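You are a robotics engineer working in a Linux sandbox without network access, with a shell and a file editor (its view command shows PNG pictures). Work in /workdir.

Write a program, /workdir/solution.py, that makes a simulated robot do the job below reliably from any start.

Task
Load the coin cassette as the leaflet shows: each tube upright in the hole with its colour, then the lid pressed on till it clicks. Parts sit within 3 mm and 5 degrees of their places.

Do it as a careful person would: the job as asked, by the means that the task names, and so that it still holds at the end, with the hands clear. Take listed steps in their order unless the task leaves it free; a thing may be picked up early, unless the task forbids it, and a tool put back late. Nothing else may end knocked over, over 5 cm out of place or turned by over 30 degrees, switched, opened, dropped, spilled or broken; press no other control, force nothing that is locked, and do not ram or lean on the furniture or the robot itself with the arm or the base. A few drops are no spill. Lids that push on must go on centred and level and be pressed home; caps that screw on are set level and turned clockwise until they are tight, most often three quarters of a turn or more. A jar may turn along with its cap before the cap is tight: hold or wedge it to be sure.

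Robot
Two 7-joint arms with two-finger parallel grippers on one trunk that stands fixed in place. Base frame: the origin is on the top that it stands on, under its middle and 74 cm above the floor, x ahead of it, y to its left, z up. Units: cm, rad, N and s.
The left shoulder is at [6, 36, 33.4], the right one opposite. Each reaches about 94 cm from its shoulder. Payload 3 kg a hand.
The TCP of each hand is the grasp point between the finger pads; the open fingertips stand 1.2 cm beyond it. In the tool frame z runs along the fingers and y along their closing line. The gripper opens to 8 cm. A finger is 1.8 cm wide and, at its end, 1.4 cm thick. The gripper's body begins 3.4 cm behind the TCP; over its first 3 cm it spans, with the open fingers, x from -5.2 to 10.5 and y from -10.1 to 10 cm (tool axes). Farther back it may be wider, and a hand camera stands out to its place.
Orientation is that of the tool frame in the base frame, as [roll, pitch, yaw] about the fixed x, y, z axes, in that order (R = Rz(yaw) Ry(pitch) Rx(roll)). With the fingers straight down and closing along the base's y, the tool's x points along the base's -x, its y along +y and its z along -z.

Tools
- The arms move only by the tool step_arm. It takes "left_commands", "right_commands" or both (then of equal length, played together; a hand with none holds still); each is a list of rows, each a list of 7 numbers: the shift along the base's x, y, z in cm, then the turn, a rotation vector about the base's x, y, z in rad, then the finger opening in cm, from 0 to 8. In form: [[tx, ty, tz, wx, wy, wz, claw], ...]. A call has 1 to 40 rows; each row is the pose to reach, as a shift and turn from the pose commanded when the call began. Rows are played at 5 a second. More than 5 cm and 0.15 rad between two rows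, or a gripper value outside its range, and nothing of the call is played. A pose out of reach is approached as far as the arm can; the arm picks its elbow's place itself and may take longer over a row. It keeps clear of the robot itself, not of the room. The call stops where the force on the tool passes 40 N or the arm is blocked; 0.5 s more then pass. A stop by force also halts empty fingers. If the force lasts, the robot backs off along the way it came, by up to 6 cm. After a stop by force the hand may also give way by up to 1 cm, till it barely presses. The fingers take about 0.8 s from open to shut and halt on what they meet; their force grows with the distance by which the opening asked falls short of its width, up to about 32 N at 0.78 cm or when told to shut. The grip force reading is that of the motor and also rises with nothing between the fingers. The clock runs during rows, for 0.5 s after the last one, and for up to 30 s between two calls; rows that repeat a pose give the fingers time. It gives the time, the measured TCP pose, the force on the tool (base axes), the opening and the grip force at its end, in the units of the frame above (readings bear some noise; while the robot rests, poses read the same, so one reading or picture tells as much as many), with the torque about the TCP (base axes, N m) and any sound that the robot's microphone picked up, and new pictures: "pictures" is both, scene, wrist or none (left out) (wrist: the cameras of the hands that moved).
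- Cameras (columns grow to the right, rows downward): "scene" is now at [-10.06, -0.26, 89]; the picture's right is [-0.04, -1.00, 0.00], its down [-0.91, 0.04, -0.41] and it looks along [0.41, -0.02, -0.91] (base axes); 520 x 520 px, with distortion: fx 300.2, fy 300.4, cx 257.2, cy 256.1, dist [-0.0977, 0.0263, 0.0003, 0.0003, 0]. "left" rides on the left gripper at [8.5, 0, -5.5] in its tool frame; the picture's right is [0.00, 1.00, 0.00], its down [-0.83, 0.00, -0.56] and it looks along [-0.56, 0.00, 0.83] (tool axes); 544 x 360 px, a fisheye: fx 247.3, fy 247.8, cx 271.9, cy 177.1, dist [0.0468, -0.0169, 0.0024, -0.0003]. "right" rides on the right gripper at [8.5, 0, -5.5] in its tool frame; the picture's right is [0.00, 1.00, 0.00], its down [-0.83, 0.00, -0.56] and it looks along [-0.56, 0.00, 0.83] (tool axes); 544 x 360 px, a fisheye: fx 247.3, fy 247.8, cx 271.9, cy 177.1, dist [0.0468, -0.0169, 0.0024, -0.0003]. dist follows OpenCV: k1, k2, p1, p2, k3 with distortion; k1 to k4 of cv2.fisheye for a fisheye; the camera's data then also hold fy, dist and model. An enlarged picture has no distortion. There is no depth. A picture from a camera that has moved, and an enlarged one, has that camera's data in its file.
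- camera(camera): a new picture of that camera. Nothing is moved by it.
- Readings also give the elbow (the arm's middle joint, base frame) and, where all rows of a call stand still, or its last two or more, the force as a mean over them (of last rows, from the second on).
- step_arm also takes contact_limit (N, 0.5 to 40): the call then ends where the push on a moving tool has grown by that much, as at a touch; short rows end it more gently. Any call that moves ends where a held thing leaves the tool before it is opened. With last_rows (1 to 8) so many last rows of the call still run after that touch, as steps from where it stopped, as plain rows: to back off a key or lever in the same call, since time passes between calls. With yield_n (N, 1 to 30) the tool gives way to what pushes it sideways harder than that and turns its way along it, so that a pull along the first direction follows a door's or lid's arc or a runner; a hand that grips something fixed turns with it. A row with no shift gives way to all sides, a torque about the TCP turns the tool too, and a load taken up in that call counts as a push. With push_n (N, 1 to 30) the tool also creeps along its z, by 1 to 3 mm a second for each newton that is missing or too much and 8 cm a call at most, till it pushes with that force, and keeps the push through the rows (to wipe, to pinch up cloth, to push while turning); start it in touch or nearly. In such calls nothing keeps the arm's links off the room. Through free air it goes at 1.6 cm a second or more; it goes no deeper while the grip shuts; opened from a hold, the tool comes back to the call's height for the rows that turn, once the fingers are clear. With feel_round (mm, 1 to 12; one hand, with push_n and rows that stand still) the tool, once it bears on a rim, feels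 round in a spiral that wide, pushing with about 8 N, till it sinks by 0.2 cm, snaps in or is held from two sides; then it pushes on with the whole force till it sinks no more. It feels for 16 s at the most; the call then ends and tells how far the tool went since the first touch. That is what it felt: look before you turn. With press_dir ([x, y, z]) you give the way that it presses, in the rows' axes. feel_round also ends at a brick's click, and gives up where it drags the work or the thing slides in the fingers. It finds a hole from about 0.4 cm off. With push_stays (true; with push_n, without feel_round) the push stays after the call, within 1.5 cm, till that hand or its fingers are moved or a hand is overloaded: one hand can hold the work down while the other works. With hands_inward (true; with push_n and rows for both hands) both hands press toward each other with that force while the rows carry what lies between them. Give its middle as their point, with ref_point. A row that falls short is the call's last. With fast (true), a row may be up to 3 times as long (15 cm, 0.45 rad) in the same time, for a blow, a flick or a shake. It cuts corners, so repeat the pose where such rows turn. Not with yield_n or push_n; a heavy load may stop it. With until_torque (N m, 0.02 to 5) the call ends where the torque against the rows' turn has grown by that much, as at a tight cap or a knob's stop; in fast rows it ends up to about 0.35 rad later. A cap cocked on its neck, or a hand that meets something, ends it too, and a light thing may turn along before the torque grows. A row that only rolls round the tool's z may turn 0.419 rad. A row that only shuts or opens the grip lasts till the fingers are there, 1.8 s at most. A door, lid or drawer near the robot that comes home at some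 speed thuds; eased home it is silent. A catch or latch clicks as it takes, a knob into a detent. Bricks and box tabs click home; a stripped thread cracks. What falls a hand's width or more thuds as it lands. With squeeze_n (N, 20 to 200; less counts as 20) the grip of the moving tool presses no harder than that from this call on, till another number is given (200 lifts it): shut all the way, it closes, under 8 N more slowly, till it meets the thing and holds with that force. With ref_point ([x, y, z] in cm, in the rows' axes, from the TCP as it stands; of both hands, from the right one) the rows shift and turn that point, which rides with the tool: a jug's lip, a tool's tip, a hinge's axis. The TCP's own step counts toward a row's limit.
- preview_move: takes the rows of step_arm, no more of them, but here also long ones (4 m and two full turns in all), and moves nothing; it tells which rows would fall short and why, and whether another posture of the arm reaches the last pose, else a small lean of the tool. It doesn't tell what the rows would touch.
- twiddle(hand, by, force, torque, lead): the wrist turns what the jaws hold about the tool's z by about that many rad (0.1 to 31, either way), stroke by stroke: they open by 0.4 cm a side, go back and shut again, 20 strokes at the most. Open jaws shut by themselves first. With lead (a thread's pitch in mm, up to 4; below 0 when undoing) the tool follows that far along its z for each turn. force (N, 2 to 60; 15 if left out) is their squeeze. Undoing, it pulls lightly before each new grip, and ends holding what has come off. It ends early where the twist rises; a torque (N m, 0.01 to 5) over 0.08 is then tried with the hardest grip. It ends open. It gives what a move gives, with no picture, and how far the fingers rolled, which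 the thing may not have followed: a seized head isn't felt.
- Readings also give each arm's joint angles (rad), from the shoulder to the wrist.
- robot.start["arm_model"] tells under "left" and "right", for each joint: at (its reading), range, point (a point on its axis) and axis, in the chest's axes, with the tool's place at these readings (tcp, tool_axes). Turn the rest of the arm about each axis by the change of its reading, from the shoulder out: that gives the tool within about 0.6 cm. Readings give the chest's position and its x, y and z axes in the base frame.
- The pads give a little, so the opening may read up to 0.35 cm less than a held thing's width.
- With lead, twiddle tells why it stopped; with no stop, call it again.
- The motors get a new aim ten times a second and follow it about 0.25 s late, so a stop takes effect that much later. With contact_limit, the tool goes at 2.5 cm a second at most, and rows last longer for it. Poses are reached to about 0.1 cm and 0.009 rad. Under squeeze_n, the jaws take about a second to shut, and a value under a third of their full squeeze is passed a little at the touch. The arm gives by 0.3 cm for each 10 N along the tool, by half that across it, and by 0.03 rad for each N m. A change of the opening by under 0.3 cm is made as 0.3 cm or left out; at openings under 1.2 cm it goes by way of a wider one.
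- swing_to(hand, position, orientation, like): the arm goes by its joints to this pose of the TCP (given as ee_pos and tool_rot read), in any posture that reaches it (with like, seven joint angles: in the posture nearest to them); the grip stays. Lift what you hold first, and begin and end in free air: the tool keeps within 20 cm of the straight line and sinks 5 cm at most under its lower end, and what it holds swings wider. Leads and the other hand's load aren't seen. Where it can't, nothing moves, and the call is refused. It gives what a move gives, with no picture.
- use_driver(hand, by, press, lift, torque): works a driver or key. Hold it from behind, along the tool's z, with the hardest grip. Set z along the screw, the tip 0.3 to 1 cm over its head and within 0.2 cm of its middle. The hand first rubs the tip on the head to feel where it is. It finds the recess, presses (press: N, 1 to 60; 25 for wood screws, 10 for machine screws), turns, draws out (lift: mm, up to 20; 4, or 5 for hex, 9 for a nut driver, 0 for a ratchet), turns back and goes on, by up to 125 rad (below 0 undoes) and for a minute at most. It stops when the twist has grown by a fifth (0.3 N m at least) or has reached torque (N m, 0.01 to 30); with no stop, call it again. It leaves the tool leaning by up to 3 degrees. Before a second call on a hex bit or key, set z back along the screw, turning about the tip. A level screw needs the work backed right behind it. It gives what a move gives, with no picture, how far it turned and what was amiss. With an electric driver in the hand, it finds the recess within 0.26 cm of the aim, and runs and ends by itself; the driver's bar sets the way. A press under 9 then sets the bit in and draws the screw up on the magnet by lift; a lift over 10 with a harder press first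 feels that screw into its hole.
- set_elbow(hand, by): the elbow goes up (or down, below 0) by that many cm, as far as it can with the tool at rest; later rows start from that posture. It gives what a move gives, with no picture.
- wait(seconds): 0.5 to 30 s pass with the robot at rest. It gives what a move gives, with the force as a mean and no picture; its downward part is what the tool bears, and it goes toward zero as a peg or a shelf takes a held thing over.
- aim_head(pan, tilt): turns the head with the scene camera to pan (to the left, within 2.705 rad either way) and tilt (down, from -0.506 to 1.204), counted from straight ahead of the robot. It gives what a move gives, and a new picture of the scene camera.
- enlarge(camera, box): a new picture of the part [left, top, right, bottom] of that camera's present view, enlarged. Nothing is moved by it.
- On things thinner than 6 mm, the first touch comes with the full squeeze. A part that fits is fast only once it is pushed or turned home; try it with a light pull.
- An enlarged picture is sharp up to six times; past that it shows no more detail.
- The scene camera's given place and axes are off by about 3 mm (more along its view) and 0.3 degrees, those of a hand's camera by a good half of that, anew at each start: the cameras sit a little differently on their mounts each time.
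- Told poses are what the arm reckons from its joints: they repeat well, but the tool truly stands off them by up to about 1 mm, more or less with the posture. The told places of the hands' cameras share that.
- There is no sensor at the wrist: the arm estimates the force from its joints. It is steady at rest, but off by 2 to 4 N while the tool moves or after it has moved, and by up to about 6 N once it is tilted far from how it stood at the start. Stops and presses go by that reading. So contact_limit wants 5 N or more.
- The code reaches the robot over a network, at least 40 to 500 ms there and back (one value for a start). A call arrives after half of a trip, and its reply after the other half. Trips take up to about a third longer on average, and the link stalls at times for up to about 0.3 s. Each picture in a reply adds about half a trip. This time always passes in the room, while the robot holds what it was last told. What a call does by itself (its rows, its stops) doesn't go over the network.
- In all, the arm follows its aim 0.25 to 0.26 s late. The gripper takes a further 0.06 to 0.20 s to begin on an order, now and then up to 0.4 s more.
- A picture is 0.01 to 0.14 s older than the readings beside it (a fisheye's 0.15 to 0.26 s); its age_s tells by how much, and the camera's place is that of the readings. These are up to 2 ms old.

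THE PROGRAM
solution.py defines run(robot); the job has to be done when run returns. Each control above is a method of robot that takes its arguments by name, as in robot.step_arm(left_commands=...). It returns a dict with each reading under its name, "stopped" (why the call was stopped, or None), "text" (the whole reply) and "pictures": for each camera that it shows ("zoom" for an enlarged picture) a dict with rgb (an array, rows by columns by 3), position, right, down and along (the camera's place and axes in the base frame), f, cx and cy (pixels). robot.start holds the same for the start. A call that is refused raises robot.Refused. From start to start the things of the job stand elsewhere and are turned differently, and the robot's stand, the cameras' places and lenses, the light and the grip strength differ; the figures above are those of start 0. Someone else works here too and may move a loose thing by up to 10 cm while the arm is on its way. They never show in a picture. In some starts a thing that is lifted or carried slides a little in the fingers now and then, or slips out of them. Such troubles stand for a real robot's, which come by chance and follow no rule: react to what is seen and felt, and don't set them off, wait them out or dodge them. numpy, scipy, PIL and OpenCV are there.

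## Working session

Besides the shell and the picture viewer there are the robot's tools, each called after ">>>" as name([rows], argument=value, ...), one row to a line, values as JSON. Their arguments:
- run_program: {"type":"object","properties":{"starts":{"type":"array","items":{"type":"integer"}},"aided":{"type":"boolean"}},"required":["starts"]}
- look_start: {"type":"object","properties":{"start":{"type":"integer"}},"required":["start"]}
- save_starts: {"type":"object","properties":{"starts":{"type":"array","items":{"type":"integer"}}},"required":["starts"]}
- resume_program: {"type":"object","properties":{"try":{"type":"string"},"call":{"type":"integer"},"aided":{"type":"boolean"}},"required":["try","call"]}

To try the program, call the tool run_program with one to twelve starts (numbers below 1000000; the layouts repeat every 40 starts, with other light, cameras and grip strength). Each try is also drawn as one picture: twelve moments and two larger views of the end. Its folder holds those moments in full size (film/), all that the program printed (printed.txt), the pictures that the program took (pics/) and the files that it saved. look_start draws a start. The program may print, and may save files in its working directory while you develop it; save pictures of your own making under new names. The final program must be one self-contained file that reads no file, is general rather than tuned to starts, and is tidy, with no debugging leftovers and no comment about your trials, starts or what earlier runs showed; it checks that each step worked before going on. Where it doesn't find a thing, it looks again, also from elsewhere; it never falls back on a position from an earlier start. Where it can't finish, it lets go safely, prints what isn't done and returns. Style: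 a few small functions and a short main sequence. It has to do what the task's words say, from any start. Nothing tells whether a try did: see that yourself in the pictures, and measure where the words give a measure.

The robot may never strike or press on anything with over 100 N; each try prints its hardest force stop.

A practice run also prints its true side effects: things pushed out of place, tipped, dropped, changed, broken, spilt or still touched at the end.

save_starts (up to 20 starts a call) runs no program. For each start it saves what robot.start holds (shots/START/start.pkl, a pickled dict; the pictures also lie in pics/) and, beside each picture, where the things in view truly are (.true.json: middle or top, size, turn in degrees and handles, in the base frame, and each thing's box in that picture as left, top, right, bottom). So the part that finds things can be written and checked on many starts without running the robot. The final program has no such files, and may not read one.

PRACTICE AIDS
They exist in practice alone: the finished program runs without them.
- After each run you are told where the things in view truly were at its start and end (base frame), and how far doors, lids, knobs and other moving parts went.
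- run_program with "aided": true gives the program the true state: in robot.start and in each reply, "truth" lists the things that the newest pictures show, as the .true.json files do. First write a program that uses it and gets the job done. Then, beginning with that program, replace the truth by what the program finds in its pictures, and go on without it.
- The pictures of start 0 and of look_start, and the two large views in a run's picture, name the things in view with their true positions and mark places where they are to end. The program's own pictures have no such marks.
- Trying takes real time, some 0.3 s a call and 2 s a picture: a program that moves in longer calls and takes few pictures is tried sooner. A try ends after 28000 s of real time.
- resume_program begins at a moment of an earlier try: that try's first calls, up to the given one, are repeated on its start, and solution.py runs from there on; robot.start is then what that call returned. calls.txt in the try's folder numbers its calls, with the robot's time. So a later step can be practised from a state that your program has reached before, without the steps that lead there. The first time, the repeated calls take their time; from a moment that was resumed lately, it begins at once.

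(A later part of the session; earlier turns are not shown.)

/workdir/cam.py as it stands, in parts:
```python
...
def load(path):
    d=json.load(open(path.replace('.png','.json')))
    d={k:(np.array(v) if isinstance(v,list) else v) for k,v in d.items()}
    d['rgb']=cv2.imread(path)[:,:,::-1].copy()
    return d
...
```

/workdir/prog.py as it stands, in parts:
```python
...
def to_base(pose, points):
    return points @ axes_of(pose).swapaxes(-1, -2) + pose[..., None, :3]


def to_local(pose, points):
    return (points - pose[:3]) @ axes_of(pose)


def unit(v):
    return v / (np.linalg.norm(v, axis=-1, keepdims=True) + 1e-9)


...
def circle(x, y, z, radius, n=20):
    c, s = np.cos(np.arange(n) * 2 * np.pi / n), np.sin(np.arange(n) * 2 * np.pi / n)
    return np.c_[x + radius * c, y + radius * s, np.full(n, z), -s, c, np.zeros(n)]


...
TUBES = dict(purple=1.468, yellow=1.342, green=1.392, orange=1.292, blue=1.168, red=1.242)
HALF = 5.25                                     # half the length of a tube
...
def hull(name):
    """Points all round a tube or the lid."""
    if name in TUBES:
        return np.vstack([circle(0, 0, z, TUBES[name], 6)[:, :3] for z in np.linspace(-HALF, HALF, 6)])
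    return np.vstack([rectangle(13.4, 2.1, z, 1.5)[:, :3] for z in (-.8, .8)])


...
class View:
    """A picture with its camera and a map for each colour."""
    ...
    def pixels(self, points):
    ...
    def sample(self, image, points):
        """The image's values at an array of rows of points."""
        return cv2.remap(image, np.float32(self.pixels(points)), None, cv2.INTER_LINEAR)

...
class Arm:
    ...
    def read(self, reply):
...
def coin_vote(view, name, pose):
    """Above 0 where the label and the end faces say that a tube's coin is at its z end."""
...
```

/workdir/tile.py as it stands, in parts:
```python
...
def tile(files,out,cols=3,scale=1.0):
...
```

```bash
cd /workdir && cat src/f_steps.py src/z_dbg.py
```

```text
# ---------------------------------------------------------------- the steps


def approach(move, scene):
    """Go over the thing and look just where it is. Tells whether it has the expected end up."""
    name, arm = move.name, move.arm
    arm.opening = opening_for(name)
    arm.move(*move.there)
    guess = np.r_[scene.things[name][:3], arm.aim[3:] + move.grip[3:]]
    view = arm.look_at(to_base(guess, hull(name) * 1.3))
    doubt = pose_at(.5, .5, yaw=0 if is_standing(name, guess) else .06)
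    pose = measure(view, name, [guess], doubt, pose_at(z=.15), {**without(scene.things, name, 'table'), 'hand': arm.pose})
    if np.linalg.norm(pose[:2] - guess[:2]) > 2:
        raise Retry(f'{name}: it was moved')
    as_expected = name == 'lid' or coin_vote(view, name, pose) > -.3
    pose[2] = guess[2]
    scene.things[name] = pose if as_expected else flipped(pose)
    return as_expected


def pick_up(arm, name, pose, grip):
    hand = hand_for(pose, grip)
    arm.move(np.r_[hand[:2], arm.aim[2], hand[3:]])
    if not arm.feel_to(hand):
        raise Retry(f'{name}: something is in the way of the fingers')
    arm.set_fingers(0)
    arm.grip = grip
    if not arm.holds(name):
        raise Retry(f'{name}: the fingers did not get it')


def check_grip(arm, name):
    """Measure how the thing sits in the fingers now: it may have slid down."""
    view = arm.look_at(to_base(thing_in(arm.pose, arm.grip), hull(name) * (1.2, 1.2, 1.4))).within(arm.pose)
    if name == 'lid':
        slides, doubt, slack = [0, .5], pose_at(.3, .15, .2, 0, .02), pose_at(roll=.004, yaw=.004)
    else:
        slides, doubt, slack = [0, 1, 2], pose_at(.3, .15, 1, 0, .12), pose_at(roll=.004)
    guesses = arm.grip + pose_at(*np.outer(axes_of(arm.grip)[:, 2], -np.array(slides)))
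    arm.grip = measure(view, name, guesses, doubt, slack, {'hand': pose_at()})


def check_frame(arm, scene, name):
    """Measure the frame's pose through the hand camera."""
    guess = scene.things['frame']
    reach = PIN if name == 'lid' else 6
    view = arm.look_at(to_base(guess, SEATS[name] * (1, 1, 0) + grid((-reach, reach), (-5, 4), (0, 5))))
    others = {**without(scene.things, 'frame', 'table'), 'hand': arm.pose, name: thing_in(arm.pose, arm.grip)}
    scene.things['frame'] = measure(
        view, 'frame', [guess], pose_at(.4, .4, yaw=.015), pose_at(z=.15, roll=.003, pitch=.003), others)


def carry(arm, scene, name, ends):
    """Take the held thing to the first of these ends that is in reach. Gives its pose there."""
    way = way_on(arm, scene, name, arm.grip, ends)
    if not way:
        raise Retry(f'{name}: no way to carry it')
    corners, end = way
    arm.move(*corners[:-1])
    if not arm.feel_to(corners[-1]):
        raise Retry(f'{name}: something is in its way')
    return end


def let_go(arm, name):
    arm.set_fingers(opening_for(name))
    arm.move(over(arm.aim))


def set_down(arm, name, spot):
    """Lower the held thing straight and level onto the mat, and let go."""
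    check_grip(arm, name)
    hand = hand_for(spot, arm.grip)
    arm.move(hand + 3 * UP)
    arm.feel_to(off_the_table(hand - .5 * UP), 6, .2)
    let_go(arm, name)


def line_up(arm, scene, name):
    """Bring the held thing just over its seat. Gives the hand's pose at the seat."""
    check_frame(arm, scene, name)
    check_grip(arm, name)
    seat = seat_of(name, scene.things['frame'])
    seat[3:] = 0, 0, arm.aim[5] + wrapped(seat[5] - arm.aim[5], np.pi)
    hand = hand_for(seat, arm.grip)
    height = max(arm.aim[2], hand[2] + 5.5)
    arm.move(np.r_[arm.aim[:2], height, hand[3:]], np.r_[hand[:2], height, hand[3:]], hand + 4 * UP)
    return hand


def slide_in(arm, hand):
    """Lower a tube into its hole, and tell whether it is in."""
    if not arm.feel_to(hand + .2 * UP, 8, .25) and arm.width > 1:
        arm.feel_round(12)
    return arm.pose[2] < hand[2] + 1.5


def press_on(arm, hand):
    """Set the lid on the pins and press it down, and tell whether it clicked."""
    arm.clicked = False
    arm.feel_to(hand - .2 * UP, 8, .2)
    if arm.pose[2] > hand[2] + .5 and arm.width > 1:
        arm.feel_round(10)
    for force in (22, 8):
        if arm.pose[2] < hand[2] + .5 and not arm.clicked:
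            arm.feel_to(arm.aim - 1.5 * UP, force, .05)
    return arm.clicked


def seat(arm, scene, name):
    """Put the held thing into its seat and let go. After a miss, back off and measure again."""
    look = arm.aim
    for _ in range(3):
        hand = line_up(arm, scene, name)
        if (press_on if name == 'lid' else slide_in)(arm, hand):
            return let_go(arm, name)
        arm.move(np.r_[hand[:2], max(look[2], hand[2] + 5.5), hand[3:]], look)
    raise Retry(f'{name}: it does not go into its place')


def put_aside(arm, scene, name):
    """After a setback, set down what the hand still holds."""
    if arm.holds(name):
        try:
            set_down(arm, name, carry(arm, scene, name, ways_to_spot(arm, scene, name, arm.grip, arm.aim)))
        except Retry:
            arm.feel_to(off_the_table(arm.aim - arm.aim[2] * UP))
    arm.set_fingers(opening_for(name))


def go_to_rest(arm, things):
    if abs(arm.aim - arm.rest).max() > .3:
        way = route(arm, in_the_way(arm, things, None), arm.aim, arm.rest, hand_points(arm.width), 18 if things else 41)
        arm.move(*way or [np.r_[arm.aim[:2], arm.rest[2], arm.aim[3:]], arm.rest])
    arm.set_fingers(8)
    arm.straighten()


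def work_on(arms, scene, wanted):
    """Make the next move for the wanted thing, and tell whether that has put it into its seat."""
    move = plan(arms, scene, wanted)
    try:
        if not approach(move, scene):
            go_to_rest(move.arm, scene.things)
            move = plan(arms, scene, wanted)
            approach(move, scene)
        pick_up(move.arm, move.name, scene.things[move.name], move.grip)
        scene.things[move.name] = carry(move.arm, scene, move.name, [(move.end, move.look)])
        if move.final:
            seat(move.arm, scene, move.name)
        else:
            set_down(move.arm, move.name, move.end)
        return move.final
    except Retry:
        put_aside(move.arm, scene, move.name)
        raise
    finally:
        go_to_rest(move.arm, scene.things)


def run(robot):
    arms = [Arm(robot, side) for side in ('left', 'right')]
    for arm in arms:
        go_to_rest(arm, {})
    head = View(robot.aim_head(pan=0, tilt=1.1)['pictures']['scene'])
    loaded, setbacks = [], 0
    for _ in range(24):
        scene = survey(robot, arms, head, loaded, False)
        if any(name not in scene.things for name in ('frame', 'leaflet', 'stand 2', *SEATS)):
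            scene = survey(robot, arms, head, loaded, True)
        to_do = [name for name in SEATS if name not in scene.seated]
        if not to_do or setbacks > 5:
            break
        try:
            if work_on(arms, scene, to_do[0]):
                loaded.append(to_do[0])
        except Retry as setback:
            print(setback)
            setbacks += 1
    print('not done:', to_do)


# ---- development hooks
import time as _t, pickle as _pk
np.set_printoptions(precision=2, suppress=True, linewidth=200)
_LOG = open('log.txt', 'w'); _N = [0]; _T0 = _t.time()
def _log(*a):
    print(f'[{_N[0]} {_t.time()-_T0:.0f}s]', *a, file=_LOG, flush=True)
class _Spy:
    def __init__(s, r): s._r = r; s.start = r.start; s.Refused = r.Refused
    def __getattr__(s, n):
        def f(**k):
            _N[0] += 1
            r = getattr(s._r, n)(**k)
            if n == 'step_arm':
                h = 'left' if 'left_commands' in k else 'right'
                o = {a: b for a, b in k.items() if 'commands' not in a}
                if o or r['stopped'] or r.get('heard'):
                    _log('  step', h, o, r[h + '_ee_pos'], 'F', r[h + '_force'], 'w', r[h + '_width'], (r['stopped'] or '')[:90], r.get('heard') or '')
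            if n == 'preview_move' and 'every row is in reach' not in r['text']: _log('  preview', r['text'][:160])
            return r
        return f
_fit = fit_edges; _Q = []
def fit_edges(*a):
    r = _fit(*a); _Q.append(r); return r
_measure = measure
def measure(view, name, guesses, doubt, slack, others):
    del _Q[:]; p = guess = guesses[0]
    try:
        p = _measure(view, name, guesses, doubt, slack, others); return p
    finally:
        b = max(_Q[2::3], key=lambda f: f[1])
        _log('  fit', name, guess.round(3).tolist(), '->', b[0].round(3).tolist(), 'q', [round(float(f[1]), 2) for f in _Q[2::3]], 'col %.2f' % likeness([view], name, b[0][None])[0])
        _pk.dump((view.picture, view.eye, view.axes, name, guess, doubt, slack, others, b[0]), open(f'fit_{_N[0]:03d}_{name}.pkl', 'wb'))
_keep = Scene.keep
def keep(s, name, pose, score, least):
    s.__dict__.setdefault('txt', []).append(f'{name} {score:.2f} ({pose[0]:.1f},{pose[1]:.1f},{pose[2]:.1f} p{np.degrees(pose[4]):.0f} y{np.degrees(pose[5]):.0f})'); _keep(s, name, pose, score, least)
Scene.keep = keep
_survey = survey
def survey(*a, **k):
    s = _survey(*a, **k); _log('SURVEY', '; '.join(s.txt), s.seated, 'wall', s.things['wall'][0]); _pk.dump([v.picture for v in s.views], open(f'views_{_N[0]:03d}.pkl', 'wb')); return s
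_plan = plan
def plan(arms, scene, name):
    p = _plan(arms, scene, name); _log('PLAN', p[0], p[1].side, 'there', *p[2], 'grip', p[3], 'final' if p.final else p.end); return p
_vote = coin_vote
def coin_vote(*a):
    v = _vote(*a); _log('  vote', a[1], round(v, 2)); return v
_way_on = way_on
def way_on(*a):
    w = _way_on(*a)
    if len(a) == 5: _log('  carry', *(w[0] + ['end', w[1]] if w else ['none']))
    return w
_ri = Retry.__init__
def _rinit(s, *a): _ri(s, *a); _log('RETRY', *a)
Retry.__init__ = _rinit
_run = run
def run(robot): _run(_Spy(robot)); _log('END')
```

View /workdir/start0/pics/000_scene.png

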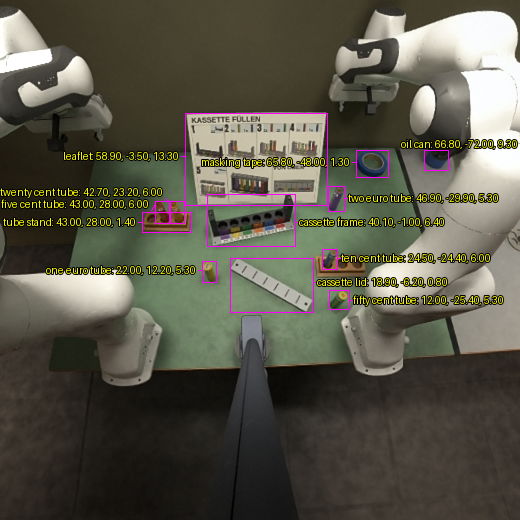

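```bash
cd /workdir && cat t_plan.py mkcache.py lg.sh top.py; ls; ls runs | tail -40
```

```text
import time,sys,pickle
exec(open('prog.py').read())
np.set_printoptions(precision=1,suppress=True,linewidth=200)
class R:
    Refused=Exception
    def preview_move(s,**k): assert len(list(k.values())[0])<=40; return dict(text='every row is in reach')
C=pickle.load(open('scenes.pkl','rb'))
def setup(st,flip=False):
    r=R(); r.start=pickle.load(open(f'shots/{st}/start.pkl','rb')); arms=[Arm(r,s) for s in('left','right')]
    for a in arms: a.aim=a.rest
    sc=Scene.__new__(Scene); sc.things={k:v.copy() for k,v in C[st][0].items()}; sc.seated=[]
    sc.bare=lambda p: C[st][1][(p[...,0]+10).round().astype(int).clip(0,90),(p[...,1]+70).round().astype(int).clip(0,140)] | (gap({k:v for k,v in C[st][0].items() if k in SEATS},p*(1,1,0)+(0,0,.5))<2)
    if flip:
        for n in TUBES:
            if abs(sc.things[n][4])>.1: sc.things[n]=sc.things[n]-pose_at(pitch=np.pi)
    return arms,sc
def simulate(st,flip=False):
    arms,sc=setup(st,flip); s=f'{st}{"f"*flip}: '; T=time.time()
    for n in SEATS:
        for it in range(6):
            try:
                m,a,there,grip,end,look,final=plan(arms,sc,n)
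                hand=hand_for(np.r_[sc.things[m][:3],there[-1][3:]+grip[3:]],grip)
                w=way_on(a,sc,m,grip,[(end,look)],there+[hand])
                s+=f"{m[0]}{a.side[0].upper()}z{max(p[2] for p in w[0]):.0f}"+('' if final else f"(g{np.degrees(grip[4]):.0f} {sc.things[m][:2].round().astype(int)}>{end[:2].astype(int)})")+' '
                sc.things[m]=end
                if final: sc.seated.append(m); break
            except Exception as e: s+=f'**{n} FAIL {sc.things[n][:2]} {e!r:.30} '; sc.things[n]=seat_of(n,sc.things['frame']); sc.seated.append(n); break
        else: s+='**LOOP '
    print(s,f'{time.time()-T:.0f}s',flush=True)
if __name__=='__main__':
    for st in map(int,sys.argv[1:]) if sys.argv[1:] else sorted(C):
        simulate(st)
        if any(abs(C[st][0][n][4])>.1 for n in TUBES if n in C[st][0]): simulate(st,True)
import glob,pickle,sys,os,re
from cam import load
exec(open('prog.py').read())
C=pickle.load(open('scenes.pkl','rb')) if os.path.exists('scenes.pkl') else {}
G=grid(np.arange(-10,80.1,1),np.arange(-70,70.1,1))
for d in sys.argv[1:]:
    st=int(re.search(r'start(\d+)',d).group(1))%40
    f=sorted(glob.glob(d+'/views_*.pkl'))
    views=[View(p) for p in pickle.load(open(f[0],'rb'))] if f else [View(load(f'{d}/pics/{f}.png')) for f in('009_zoom','007_left','008_right')]
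    sc=Scene(views,[]); C[st]=(sc.things,sc.bare(G[None])[0].reshape(91,141))
pickle.dump(C,open('scenes.pkl','wb'))
#!/bin/sh
# short view of logs
for d in "$@"; do echo "== $d"; grep -v -e '  carry' -e 'SURVEY' $d/log.txt | grep -v "contact_limit': 8}.*  $" | awk '/  fit/{ n=split($0,a,"col "); split($0,b," q \\["); if (a[2]+0>0.4 && b[2]+0>0.55) next } /PLAN/{ sub(/there.*grip/,"grip") } /vote/{ if ($0 ~ /vote [a-z]* (0\.[3-9]|[1-9])/) next } {print}' | cut -c1-${W:-200}; done
import sys,pickle
from tile import tile
exec(open('prog.py').read())
COL=dict(purple=(200,0,150),yellow=(0,220,220),green=(0,160,0),orange=(0,130,255),blue=(255,80,0),red=(0,0,255))
def top(things,bare=None,title='',extra=()):
    S=4; im=np.full((90*S,140*S,3),255,np.uint8)
    if bare is not None: im[cv2.resize(np.uint8(bare[::-1,::-1]),(140*S,90*S),interpolation=0)>0]=(215,240,215)
    def px(p): return np.int32(np.c_[(70-p[:,1])*S,(80-p[:,0])*S])
    for n,p in things.items():
        k=n.split()[0]
        if k in('table',): continue
        for lo,hi in SOLIDS[k]:
            pts=np.vstack([circle(0,0,z,hi[0])[:,:3] for z in(lo[2],hi[2])]) if k in ROUND else grid(*zip(lo,hi))
            cv2.polylines(im,[cv2.convexHull(px(to_base(p,pts)))],True,COL.get(n,(60,60,60)),1)
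        if k in TUBES: cv2.circle(im,tuple(map(int,px(to_base(p,np.array([[0,0,HALF]])))[0])),4,COL[n],-1)
        if k=='frame': cv2.circle(im,tuple(map(int,px(seat_of('purple',p)[None])[0])),3,COL['purple'],1)
    for e in extra:
        for u in px(e): cv2.circle(im,tuple(map(int,u)),1,(0,0,0),-1)
    cv2.putText(im,title,(4,16),0,.6,(0,0,0)); cv2.rectangle(im,(0,0),(140*S-1,90*S-1),0); return im
if __name__=='__main__':
    C=pickle.load(open('scenes.pkl','rb'))
    tile([top(*C[int(s)],s) for s in sys.argv[1:]],'v/a.png',3)
base.py
build.sh
bundle.py
cam.py
cls.py
colstat.py
exp1.py
exp2.py
exp3.py
exp4.py
exp5.py
lg.sh
mkcache.py
mont.py
ov.py
pics
prog.py
runs
scenes.pkl
shots
slides.py
solution.py
src
start0
sv.py
t_hand.py
t_ik.py
t_plan.py
t_plan2.py
t_prev.py
t_survey.py
t_why.py
tile.py
top.py
v
002_start1
004_start0
005_start0
006_start0
007_start0
008_start0
009_start0
009_start13
009_start14
009_start15
009_start23
009_start24
009_start25
009_start27
009_start29
009_start4
009_start5
009_start7
010_start5
010_start7
011_start2
011_start6
012_start23
013_start11
013_start2
013_start9
014_start9
015_start5
015_start7
016_start13
016_start14
016_start24
016_start25
016_start4
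```

```bash
cd /workdir && grep -h preview runs/016_*/log.txt runs/013_*/log.txt | cut -c1-190 | awk '{$1="";$2="";print}' | sed 's/[0-9.]\+/N/g' | sort | uniq -c | sort -rn | head -20; W=170 ./lg.sh runs/016_start4 | head -70
```

```text
      6   preview right hand would fall short: row N, N, N (row N: the arm would meet the other arm; short by N cm and N rad; another posture of the arm reaches the last po
      6   preview left hand would fall short: row N, N (row N: the arm is stretched; short by N cm and N rad; no clear posture reaches the last pose from here; it does with t
      6   preview left hand would fall short: row N (row N: the arm would meet the other arm; short by N cm and N rad; another posture of the arm reaches the last pose)
      5   preview left hand would fall short: row N, N (row N: the arm would meet the other arm; short by N cm and N rad; another posture of the arm reaches the last pose)
      5   preview left hand would fall short: row N (row N: the arm would meet the other arm; short by N cm and N rad; no clear posture reaches the last pose from here; it
      3   preview right hand would fall short: row N (row N: the arm would meet the other arm; short by N cm and N rad; another posture of the arm reaches the last pose)
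      3   preview left hand would fall short: row N, N (row N: the arm is stretched; short by N cm and N rad; no clear posture reaches the last pose from here; it does with
      2   preview right hand would fall short: row N, N (row N: the arm would meet the other arm; short by N cm and N rad; another posture of the arm reaches the last pose)
      2   preview left hand would fall short: row N, N, N (row N: the arm would meet the other arm; short by N cm and N rad; no clear posture reaches the last pose from here
      2   preview left hand would fall short: row N, N, N (row N: the arm would meet the other arm; short by N cm and N rad; another posture of the arm reaches the last pose
      2   preview left hand would fall short: row N, N, N (row N: the arm is stretched; short by N cm and N rad; no clear posture reaches the last pose from here; it does wit
      1   preview right hand would fall short: row N, N, N (row N: the arm would meet the robot's body; short by N cm and N rad; another posture of the arm reaches the last
      1   preview left hand would fall short: row N, N, N (row N: the arm would meet the other arm; short by N cm and N rad; another posture of the arm reaches the last pos
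      1   preview left hand would fall short: row N, N, N (row N: the arm is stretched; short by N cm and N rad; no clear posture reaches the last pose from here; it does w
      1   preview left hand would fall short: row N (row N: the arm would meet the other arm; short by N cm and N rad; no clear posture reaches the last pose from here; it do
      1   preview left hand would fall short: row N (row N: the arm would meet the other arm; short by N cm and N rad; no clear posture reaches the last pose from here; it d
== runs/016_start4
[13 29s]   vote yellow 0.29
[13 29s]   vote yellow 0.27
[17 51s] PLAN purple right grip [ 0.    0.   -3.05  0.    0.    0.  ] final
[48 117s] PLAN orange left grip [ 0.    0.   -2.75  0.    0.    0.  ] [51.   39.    5.25  0.    0.    4.19]
[62 141s]   step left {'contact_limit': 6} [50.9, 39.03, 8.03] F [0.0, -0.6, -2.4] w 2.56 stopped in row 18 (left hand): the force on the tool changed by as much as was a
[78 179s] PLAN red left grip [ 0.    0.   -2.75  0.    0.    0.  ] [39.   39.    5.25  0.    0.    3.67]
[91 199s]   step left {'contact_limit': 6} [38.94, 38.95, 8.01] F [0.3, 0.3, -1.9] w 2.44 stopped in row 18 (left hand): the force on the tool changed by as much as was a
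[101 216s]   vote yellow 0.29
[105 229s] PLAN yellow left grip [-2.   -0.   -0.16  0.   -1.57  0.  ] [54.   21.    1.34  0.   -1.57  1.05]
[116 252s]   fit yellow [-2.0, -0.0, -0.158, 0.0, -1.571, 0.0] -> [-2.124, 0.068, -0.394, 0.002, -1.595, 0.0] q [0.69, 0.69, 0.52, 0.51] col 0.29
[118 258s]   step left {'contact_limit': 6} [55.12, 22.79, 1.55] F [0.9, -0.3, -1.6] w 2.62  
[128 276s]   vote yellow -0.03
[128 276s]   vote yellow 0.0
[128 276s]   vote yellow -0.23
[128 276s]   vote yellow -0.26
[132 290s] PLAN yellow left grip [-0.    0.   -0.16  0.    1.57  0.  ] [36.   27.    1.34  0.    1.57  4.19]
[136 298s]   vote yellow 0.02
[146 317s]   step left {'contact_limit': 6} [35.96, 26.96, 1.48] F [0.4, -0.5, -3.9] w 2.62  
[157 334s]   vote yellow -0.15
[157 334s]   vote yellow 0.0
[161 348s] PLAN yellow right grip [-2.57 -0.   -1.05  0.    1.31  0.  ] [27.   15.    5.25  0.    0.    3.67]
[164 354s]   vote yellow -0.04
[172 372s]   fit yellow [-2.566, -0.0, -1.05, 0.0, 1.309, 0.0] -> [-2.551, -0.052, -1.084, 0.005, 1.303, 0.0] q [0.34, 0.79, 0.63, 0.57] col -0.27
[174 379s]   step right {'contact_limit': 6} [27.39, 15.18, 8.2] F [-1.5, 0.0, -4.6] w 2.62 stopped in row 16 (right hand): the force on the tool changed by as much as wa
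[188 409s] PLAN yellow right grip [ 0.    0.   -3.05  0.    0.    0.  ] final
[220 478s] PLAN green right grip [ 0.    0.   -3.05  0.    0.    0.  ] final
[250 545s] PLAN orange left grip [ 0.    0.   -3.05  0.    0.    0.  ] final
[258 556s]   step left {} [50.9, 39.07, 13.98] F [1.3, 0.0, -1.5] w 0.0 stopped in row 5 (left hand): the held thing left the tool; the commanded pose is now the  
[258 556s] RETRY the left hand did not get where it was sent
[270 583s] PLAN orange left grip [ 0.    0.   -3.05  0.    0.    0.  ] final
[300 647s]   preview left hand would fall short: row 3 (row 3: the arm would meet the other arm; short by 3.3 cm and 0.017 rad; no clear posture reaches the last pose fro
[301 647s]   preview left hand would fall short: row 4 (row 4: the arm would meet the other arm; short by 3.6 cm and 0.07 rad; no clear posture reaches the last pose from
[302 648s]   preview left hand would fall short: row 3 (row 3: the arm would meet the other arm; short by 2.4 cm and 0.035 rad; another posture of the arm reaches the las
[303 648s]   preview left hand would fall short: row 3 (row 3: the arm would meet the other arm; short by 2.2 cm and 0.0 rad; no clear posture reaches the last pose from 
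[304 649s]   preview left hand would fall short: row 3 (row 3: the arm would meet the other arm; short by 3.0 cm and 0.017 rad; no clear posture reaches the last pose fro
[305 649s]   preview left hand would fall short: row 3 (row 3: the arm would meet the other arm; short by 3.4 cm and 0.035 rad; no clear posture reaches the last pose fro
[306 650s]   preview left hand would fall short: row 5 (row 5: the arm would meet the other arm; short by 2.2 cm and 0.052 rad; another posture of the arm reaches the las
[307 650s]   preview left hand would fall short: row 3 (row 3: the arm would meet the other arm; short by 3.4 cm and 0.017 rad; no clear posture reaches the last pose fro
[308 651s]   preview left hand would fall short: row 4, 5, 6 (row 4: the arm would meet the other arm; short by 3.7 cm and 0.07 rad; no clear posture reaches the last pos
[309 651s]   preview left hand would fall short: row 3 (row 3: the arm would meet the other arm; short by 2.4 cm and 0.017 rad; no clear posture reaches the last pose fro
[310 651s]   preview left hand would fall short: row 3 (row 3: the arm would meet the other arm; short by 3.6 cm and 0.0 rad; another posture of the arm reaches the last 
[311 652s]   preview left hand would fall short: row 4, 5, 6 (row 4: the arm would meet the other arm; short by 6.3 cm and 0.14 rad; no clear posture reaches the last pos
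[313 653s] PLAN blue right grip [ 2.04  0.   -1.84  0.   -0.84  0.  ] [ 42.   -36.     5.25   0.     0.     4.71]
[326 678s]   step right {'contact_limit': 6} [42.09, -36.34, 7.98] F [-0.5, 1.3, 1.8] w 2.29  
[339 703s] PLAN blue right grip [ 0.    0.   -3.05  0.    0.    0.  ] final
[369 758s] PLAN red left grip [ 0.    0.   -3.05  0.    0.    0.  ] final
[378 771s]   step left {} [39.33, 24.23, 17.42] F [0.8, -0.1, -1.1] w 0.0 stopped in row 6 (left hand): the held thing left the tool; the commanded pose is now the  
[378 771s] RETRY the left hand did not get where it was sent
[386 788s]   vote red 0.11
[386 788s]   vote red 0.0
[390 797s] PLAN red left grip [-2.54  0.   -1.15  0.    1.31  0.  ] [36.   39.    5.25  0.    0.    1.57]
[393 801s]   vote red -0.08
[401 816s]   fit red [-2.54, 0.0, -1.146, 0.0, 1.309, 0.0] -> [-2.975, 0.011, -1.357, -0.003, 1.293, 0.0] q [0.35, 0.64, 0.68, 0.56] col -0.08
[403 822s]   step left {'contact_limit': 6} [36.0, 38.51, 7.98] F [-0.9, -0.7, -1.2] w 2.42  
[417 852s] PLAN red right grip [ 0.    0.   -3.05  0.    0.    0.  ] final
[426 865s]   step right {} [36.18, 38.98, 14.06] F [0.5, 2.1, -1.6] w 0.0 stopped in row 5 (right hand): the held thing left the tool; the commanded pose is now the 
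[426 865s] RETRY the right hand did not get where it was sent
[429 868s] RETRY the right hand did not get where it was sent
[434 871s] RETRY the right hand did not get where it was sent
```

```bash
cd /workdir && python - <<'E'
import json,glob,collections
c=collections.defaultdict(list)
for s in range(30):
    seen={}
    for f in glob.glob(f'shots/{s}/pics/*.true.json'):
        d=json.load(open(f))
        d=d if isinstance(d,list) else d.get('things',d)
        for t in d: seen[t['name']]=t
    for n,t in seen.items(): c[n].append((s,t))
for n,l in c.items():
    print(n,len(l), [ (s,[round(v) for v in (t.get('middle') or t.get('top'))]) for s,t in l[:40]] if 'tube' not in n and 'cassette' not in n and n!='leaflet' else '')
E
```

```text
cassette frame 30 
two euro tube 29 
one euro tube 30 
fifty cent tube 28 
twenty cent tube 30 
ten cent tube 30 
five cent tube 30 
cassette lid 30 Traceback (most recent call last):
  File "<stdin>", line 11, in <module>
TypeError: 'NoneType' object is not iterable
```

```bash
cd /workdir && python - <<'E'
import json,glob,collections
c=collections.defaultdict(list)
for s in range(30):
    seen={}
    for f in glob.glob(f'shots/{s}/pics/*.true.json'):
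        d=json.load(open(f))
        d=d if isinstance(d,list) else d.get('things',d)
        for t in d: seen[t['name']]=t
    for n,t in seen.items(): c[n].append((s,t))
print(c['oil can'][0] if 'oil can' in c else '')
for n,l in c.items():
    k=[k for k in l[0][1] if 'mid' in k or 'top' in k or 'pos' in k][0]
    print(n,len(l), [ (s,*[round(v) for v in t[k][:2]]) for s,t in l[:8]] if 'tube' not in n and 'cassette' not in n and n!='leaflet' else '')
E
grep -h "is stretched\|robot's body" runs/016_*/log.txt | head -3 | cut -c1-250; grep -B3 -A1 -h "is stretched" runs/016_*/log.txt | grep -v preview | cut -c1-420 | head -20
```

```text
(0, {'name': 'oil can', 'centre': [66.8, -72.0, 9.3], 'size': [18.6, 7.8, 18.6], 'yaw': -70.0, 'tilt': 0, 'foot_top_z': [0.0, 18.6], 'handles': [[69.9, -80.6, 6.0]]})
cassette frame 30 
two euro tube 29 
one euro tube 30 
fifty cent tube 28 
twenty cent tube 30 
ten cent tube 30 
five cent tube 30 
cassette lid 30 
masking tape 3 [(0, 0, 2), (28, 0, 2), (29, 0, 2)]
tube stand 26 
leaflet 30 
oil can 1 [(0, 0, 19)]
[263 554s]   preview left hand would fall short: row 5, 7 (row 5: the arm is stretched; short by 0.6 cm and 0.017 rad; no clear posture reaches the last pose from here; it does with
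[264 555s]   preview left hand would fall short: row 4, 6 (row 4: the arm is stretched; short by 0.5 cm and 0.0 rad; no clear posture reaches the last pose from here; it does with t
[265 555s]   preview left hand would fall short: row 3, 5 (row 3: the arm is stretched; short by 0.5 cm and 0.0 rad; no clear posture reaches the last pose from here; it does with t
[260 547s] SURVEY frame 3.77 (36.7,9.5,0.0 p0 y262); leaflet 3.47 (53.3,4.1,0.0 p0 y1); tape 0.85 (68.1,-63.3,0.0 p0 y0); stand 1 2.51 (33.8,36.3,0.0 p0 y274); stand 2 2.14 (37.8,-17.2,0.0 p0 y266); purple 1.89 (35.7,-39.3,5.2 p0 y0); yellow 2.45 (37.5,48.7,5.2 p0 y0); green 0.86 (12.8,-1.5,5.2 p0 y0); orange 1.45 (34.3,31.7,6.0 p0 y0); blue 2.48 (38.4,-12.4,6.0 p0 y0); red 1.46 (34.0,36.7,6.0 p0 y0); lid 2.86 (15.0,
[261 553s]   carry [30.   66.   42.    0.    0.15  1.57] [45.25 17.98 15.    0.    0.    1.44] [45.25 17.98 15.    0.    0.    1.44] end [38.31 18.89  6.45  0.    0.    1.44]
[262 554s]   carry [ 30.   -66.    42.     0.     0.15   4.71] [31.37 19.81 18.    0.    0.    4.58] [31.37 19.81 15.    0.    0.    4.58] end [38.31 18.89  6.45  0.    0.    4.58]
[276 562s] PLAN purple right there [ 30.   -66.    42.     0.     0.15   4.71] [ 35.73 -39.33  18.     0.    -0.52   3.14] [ 35.73 -39.33  14.     0.    -0.52   3.14] grip [-1.37 -0.   -2.38  0.    0.52  0.  ] [ 36.   -39.     5.25   0.     0.     3.14]
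```

```bash
cd /workdir && cat ov.py tile.py; cat > t_vote.py <<'E'
import glob,pickle,sys
from tile import tile
exec(open('prog.py').read())
ims=[]
for f in sorted(sum((glob.glob(d+'/fit_*.pkl') for d in sys.argv[1:]),[])):
    pic,eye,axes,name,guess,doubt,slack,others,fit=pickle.load(open(f,'rb'))
    if name not in TUBES or doubt[2]>0 or abs(guess[4])<.1: continue
    v=View(pic); v.eye,v.axes=eye,axes
    px=v.pixels(to_base(fit,hull(name)*1.2)); lo=px.min(0).astype(int).clip(0); hi=px.max(0).astype(int)
    im=pic['rgb'][...,::-1].copy()
    cv2.circle(im,tuple(map(int,v.pixels(to_base(fit,np.array([[0,0,HALF+.6]])))[0])),6,(255,0,255),-1)
    im=cv2.resize(im,(300,300*im.shape[0]//im.shape[1]))
    cv2.putText(im,f'{f.split("/")[1][9:]} {f.split("/")[2][4:7]} {coin_vote(v,name,fit):.2f}',(4,16),0,.6,(255,255,255),2); ims.append(im)
print(len(ims)); tile(ims[:20],'v/a.png',5)
E
timeout 300 python t_vote.py runs/016_*
```

```text
import sys,pickle,glob
from tile import tile
exec(open('prog.py').read())
def overlay(f,pose=None):
    pic,eye,axes,name,p0,doubt,slack,others,p=pickle.load(open(f,'rb')); v=View(pic); v.eye,v.axes=eye,axes
    if pose is not None: p=pose
    im=(255*(pic['rgb']/255.)**.65).astype(np.uint8)[:,:,::-1].copy()
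    P=to_base(p,edges(name,to_local(p,v.eye))[:,:3]); sight=P[:,None]+(v.eye-P)[:,None]*np.linspace(.015,.8,60)[:,None]
    for u in v.pixels(P[gap({**others,name:p},sight).min(1)>-.08]):
        if (abs(u)<2000).all(): cv2.circle(im,tuple(int(round(a*16)) for a in u),12,(0,0,255) if name!='red' else (255,255,0),-1,cv2.LINE_AA,4)
    cv2.putText(im,f[5:-4],(3,12),0,.4,(0,255,255)); return im
if __name__=='__main__': tile([overlay(f) for f in sys.argv[1:]],'v/a.png',3)
import sys,cv2,numpy as np
def tile(files,out,cols=3,scale=1.0):
    ims=[cv2.imread(f) if isinstance(f,str) else f for f in files]
    h=max(i.shape[0] for i in ims); w=max(i.shape[1] for i in ims)
    rows=(len(ims)+cols-1)//cols
    M=np.zeros((rows*h,cols*w,3),np.uint8)
    for k,i in enumerate(ims):
        M[k//cols*h:k//cols*h+i.shape[0],k%cols*w:k%cols*w+i.shape[1]]=i
        if isinstance(files[k],str): cv2.putText(M,files[k].split('/')[-1][:-4],(k%cols*w+3,k//cols*h+12),0,0.4,(0,255,255),1)
    if scale!=1: M=cv2.resize(M,None,fx=scale,fy=scale,interpolation=cv2.INTER_AREA if scale<1 else cv2.INTER_CUBIC)
    cv2.imwrite(out,M)
if __name__=='__main__':
    tile(sys.argv[4:],sys.argv[1],int(sys.argv[2]),float(sys.argv[3]))
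37
```

View /workdir/v/a.png

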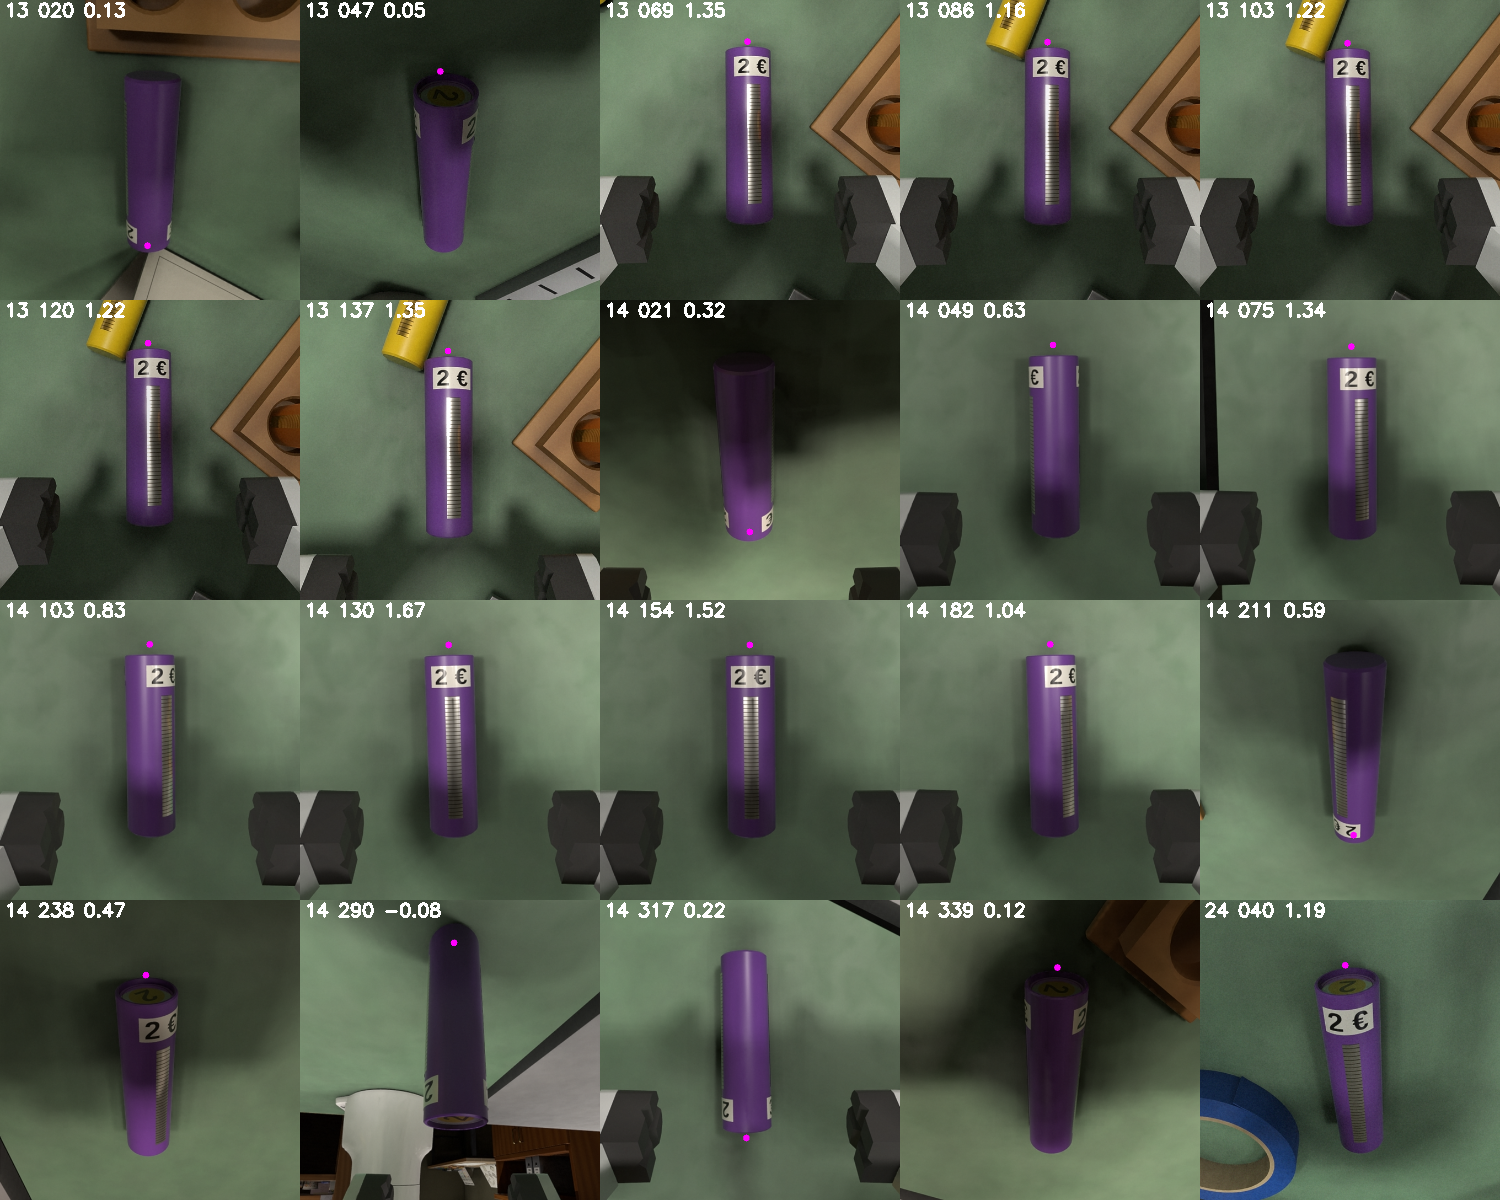

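```bash
cd /workdir && cat > t_vote2.py <<'E'
import glob,pickle,sys
exec(open('prog.py').read())
np.set_printoptions(precision=2,suppress=True,linewidth=220)
def sat(v):
    rgb = cv2.GaussianBlur(v.picture['rgb'].astype(np.float32), (0, 0), .7) + 1
    hue, saturation, value = cv2.split(cv2.cvtColor(rgb, cv2.COLOR_RGB2HSV))
    mat = (abs(hue - 108) < 35) & (abs(saturation - .24) < .12) & (value > 30)
    rgb *= (.8, 1, .77) / np.median(rgb[mat], 0) if mat.mean() > .02 else 1 / np.median(rgb)
    return np.log(rgb)-np.log(rgb).mean(2,keepdims=True)
def feats(v,name,pose):
    S=sat(v); r,eye=TUBES[name],unit(to_local(pose,v.eye))
    a=np.arctan2(eye[1],eye[0])+np.linspace(-1.25,1.25,14)
    def ch(p): return v.sample(S,to_base(pose,p)[None])[0]
    def band(zs): return np.array([(r*np.cos(b),r*np.sin(b),z) for b in a for z in zs])
    body=np.median(ch(band(np.linspace(-3,3,7))),0)
    def own(p): return (ch(p)@body/(body@body)).clip(0,1).mean()
    def far(p): return (np.linalg.norm(ch(p)-body,axis=1)/np.linalg.norm(body)).clip(0,1).mean()
    face=np.vstack([circle(0,0,np.sign(eye[2])*HALF,k*r)[:,:3] for k in(.2,.4,.6)])
    z=np.array([4.1,4.35,4.6])
    return own(band(-z))-own(band(z)), far(band(z))-far(band(-z)), far(face), eye[2], coin_vote(v,name,pose)
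R={}
for f in sorted(sum((glob.glob(d+'/fit_*.pkl') for d in sys.argv[1:]),[])):
    pic,eye,axes,name,guess,doubt,slack,others,fit=pickle.load(open(f,'rb'))
    if name not in TUBES or doubt[2]>0: continue
    v=View(pic); v.eye,v.axes=eye,axes
    R.setdefault((name,abs(guess[4])>.1),[]).append(feats(v,name,fit))
for k in sorted(R):
    A=np.array(R[k]); print(k,len(A))
    if k[1]:
        for n,c in zip(('own','far','face','ez','old'),A.T): print('  ',n,(c*100).round().astype(int).tolist())
    else: print('   min',A.min(0),'max',A.max(0))
E
timeout 500 python t_vote2.py runs/016_* runs/013_*
```

```text
('blue', np.False_) 7
   min [-0.53 -0.34  0.98  0.49  0.36] max [0.52 0.42 1.   0.87 1.  ]
('green', np.False_) 5
   min [0.19 0.24 1.   0.86 0.86] max [0.5  0.45 1.   0.88 0.99]
('green', np.True_) 1
   own [31]
   far [24]
   face [17]
   ez [10]
   old [24]
('orange', np.False_) 7
   min [0.19 0.02 0.21 0.85 0.  ] max [0.42 0.32 0.69 0.87 0.86]
('purple', np.False_) 8
   min [-0.18 -0.03  0.99  0.85 -0.41] max [0.52 0.28 1.   0.96 0.97]
('purple', np.True_) 22
   own [30, 16, 65, 68, 68, 68, 65, 23, 38, 55, 38, 56, 53, 46, 52, 33, -23, 24, 24, 45, 44, 34]
   far [28, 16, 52, 52, 53, 52, 46, 31, 31, 45, 30, 47, 44, 38, 46, 14, -21, 21, 19, 39, 35, 2]
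   face [93, 77, 26, 27, 26, 26, 28, 80, 60, 94, 63, 67, 66, 71, 70, 67, 84, 13, 76, 64, 25, 73]
   ez [-43, 66, 3, 3, 3, 3, 2, -54, 21, 23, 21, 22, 22, 22, -51, 61, -61, 0, 60, 61, 41, 61]
   old [13, 5, 135, 116, 122, 122, 135, 32, 63, 134, 83, 167, 152, 104, 59, 47, -8, 22, 12, 119, 90, 57]
('red', np.False_) 8
   min [ 0.18 -0.02  0.21  0.84  0.31] max [0.68 0.51 0.7  0.87 0.86]
('red', np.True_) 1
   own [37]
   far [36]
   face [63]
   ez [62]
   old [-8]
('yellow', np.False_) 8
   min [ 0.07 -0.13  0.59  0.85  0.48] max [0.47 0.33 0.75 1.   0.8 ]
('yellow', np.True_) 13
   own [45, 33, 38, 42, -31, 42, 43, 31, 7, 46, 33, 29, 17]
   far [38, 33, 40, 32, -23, 26, 29, 30, 8, 43, 15, 18, 7]
   face [20, 60, 58, 40, 16, 39, 46, 62, 29, 33, 17, 18, 63]
   ez [14, 62, 61, 20, 67, 20, 21, 62, 35, -2, -49, 41, 60]
   old [52, 34, 58, 67, -110, 61, 68, 27, 34, 96, 74, 2, -4]
```

```bash
cd /workdir && cat > t_vote3.py <<'E'
exec(open('t_vote2.py').read().split('R={}')[0])
from tile import tile
ims=[]
for f in sorted(sum((glob.glob(d+'/fit_*.pkl') for d in sys.argv[1:]),[])):
    pic,eye,axes,name,guess,doubt,slack,others,fit=pickle.load(open(f,'rb'))
    if name not in TUBES or doubt[2]>0: continue
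    v=View(pic); v.eye,v.axes=eye,axes
    F=feats(v,name,fit)
    if F[0]>.17: continue
    im=pic['rgb'][...,::-1].copy()
    cv2.circle(im,tuple(map(int,v.pixels(to_base(fit,np.array([[0,0,HALF]])))[0])),4,(255,0,255),-1)
    im=cv2.resize(im,(300,300*im.shape[0]//im.shape[1]))
    cv2.putText(im,f'{f.split("/")[1][9:]} {f.split("/")[2][4:7]} {F[0]:.2f} z{fit[2]:.1f}',(4,16),0,.6,(255,255,255),2); ims.append(im)
print(len(ims)); tile(ims[:10],'v/a.png',5)
E
timeout 500 python t_vote3.py runs/016_* runs/013_*
```

```text
15
```

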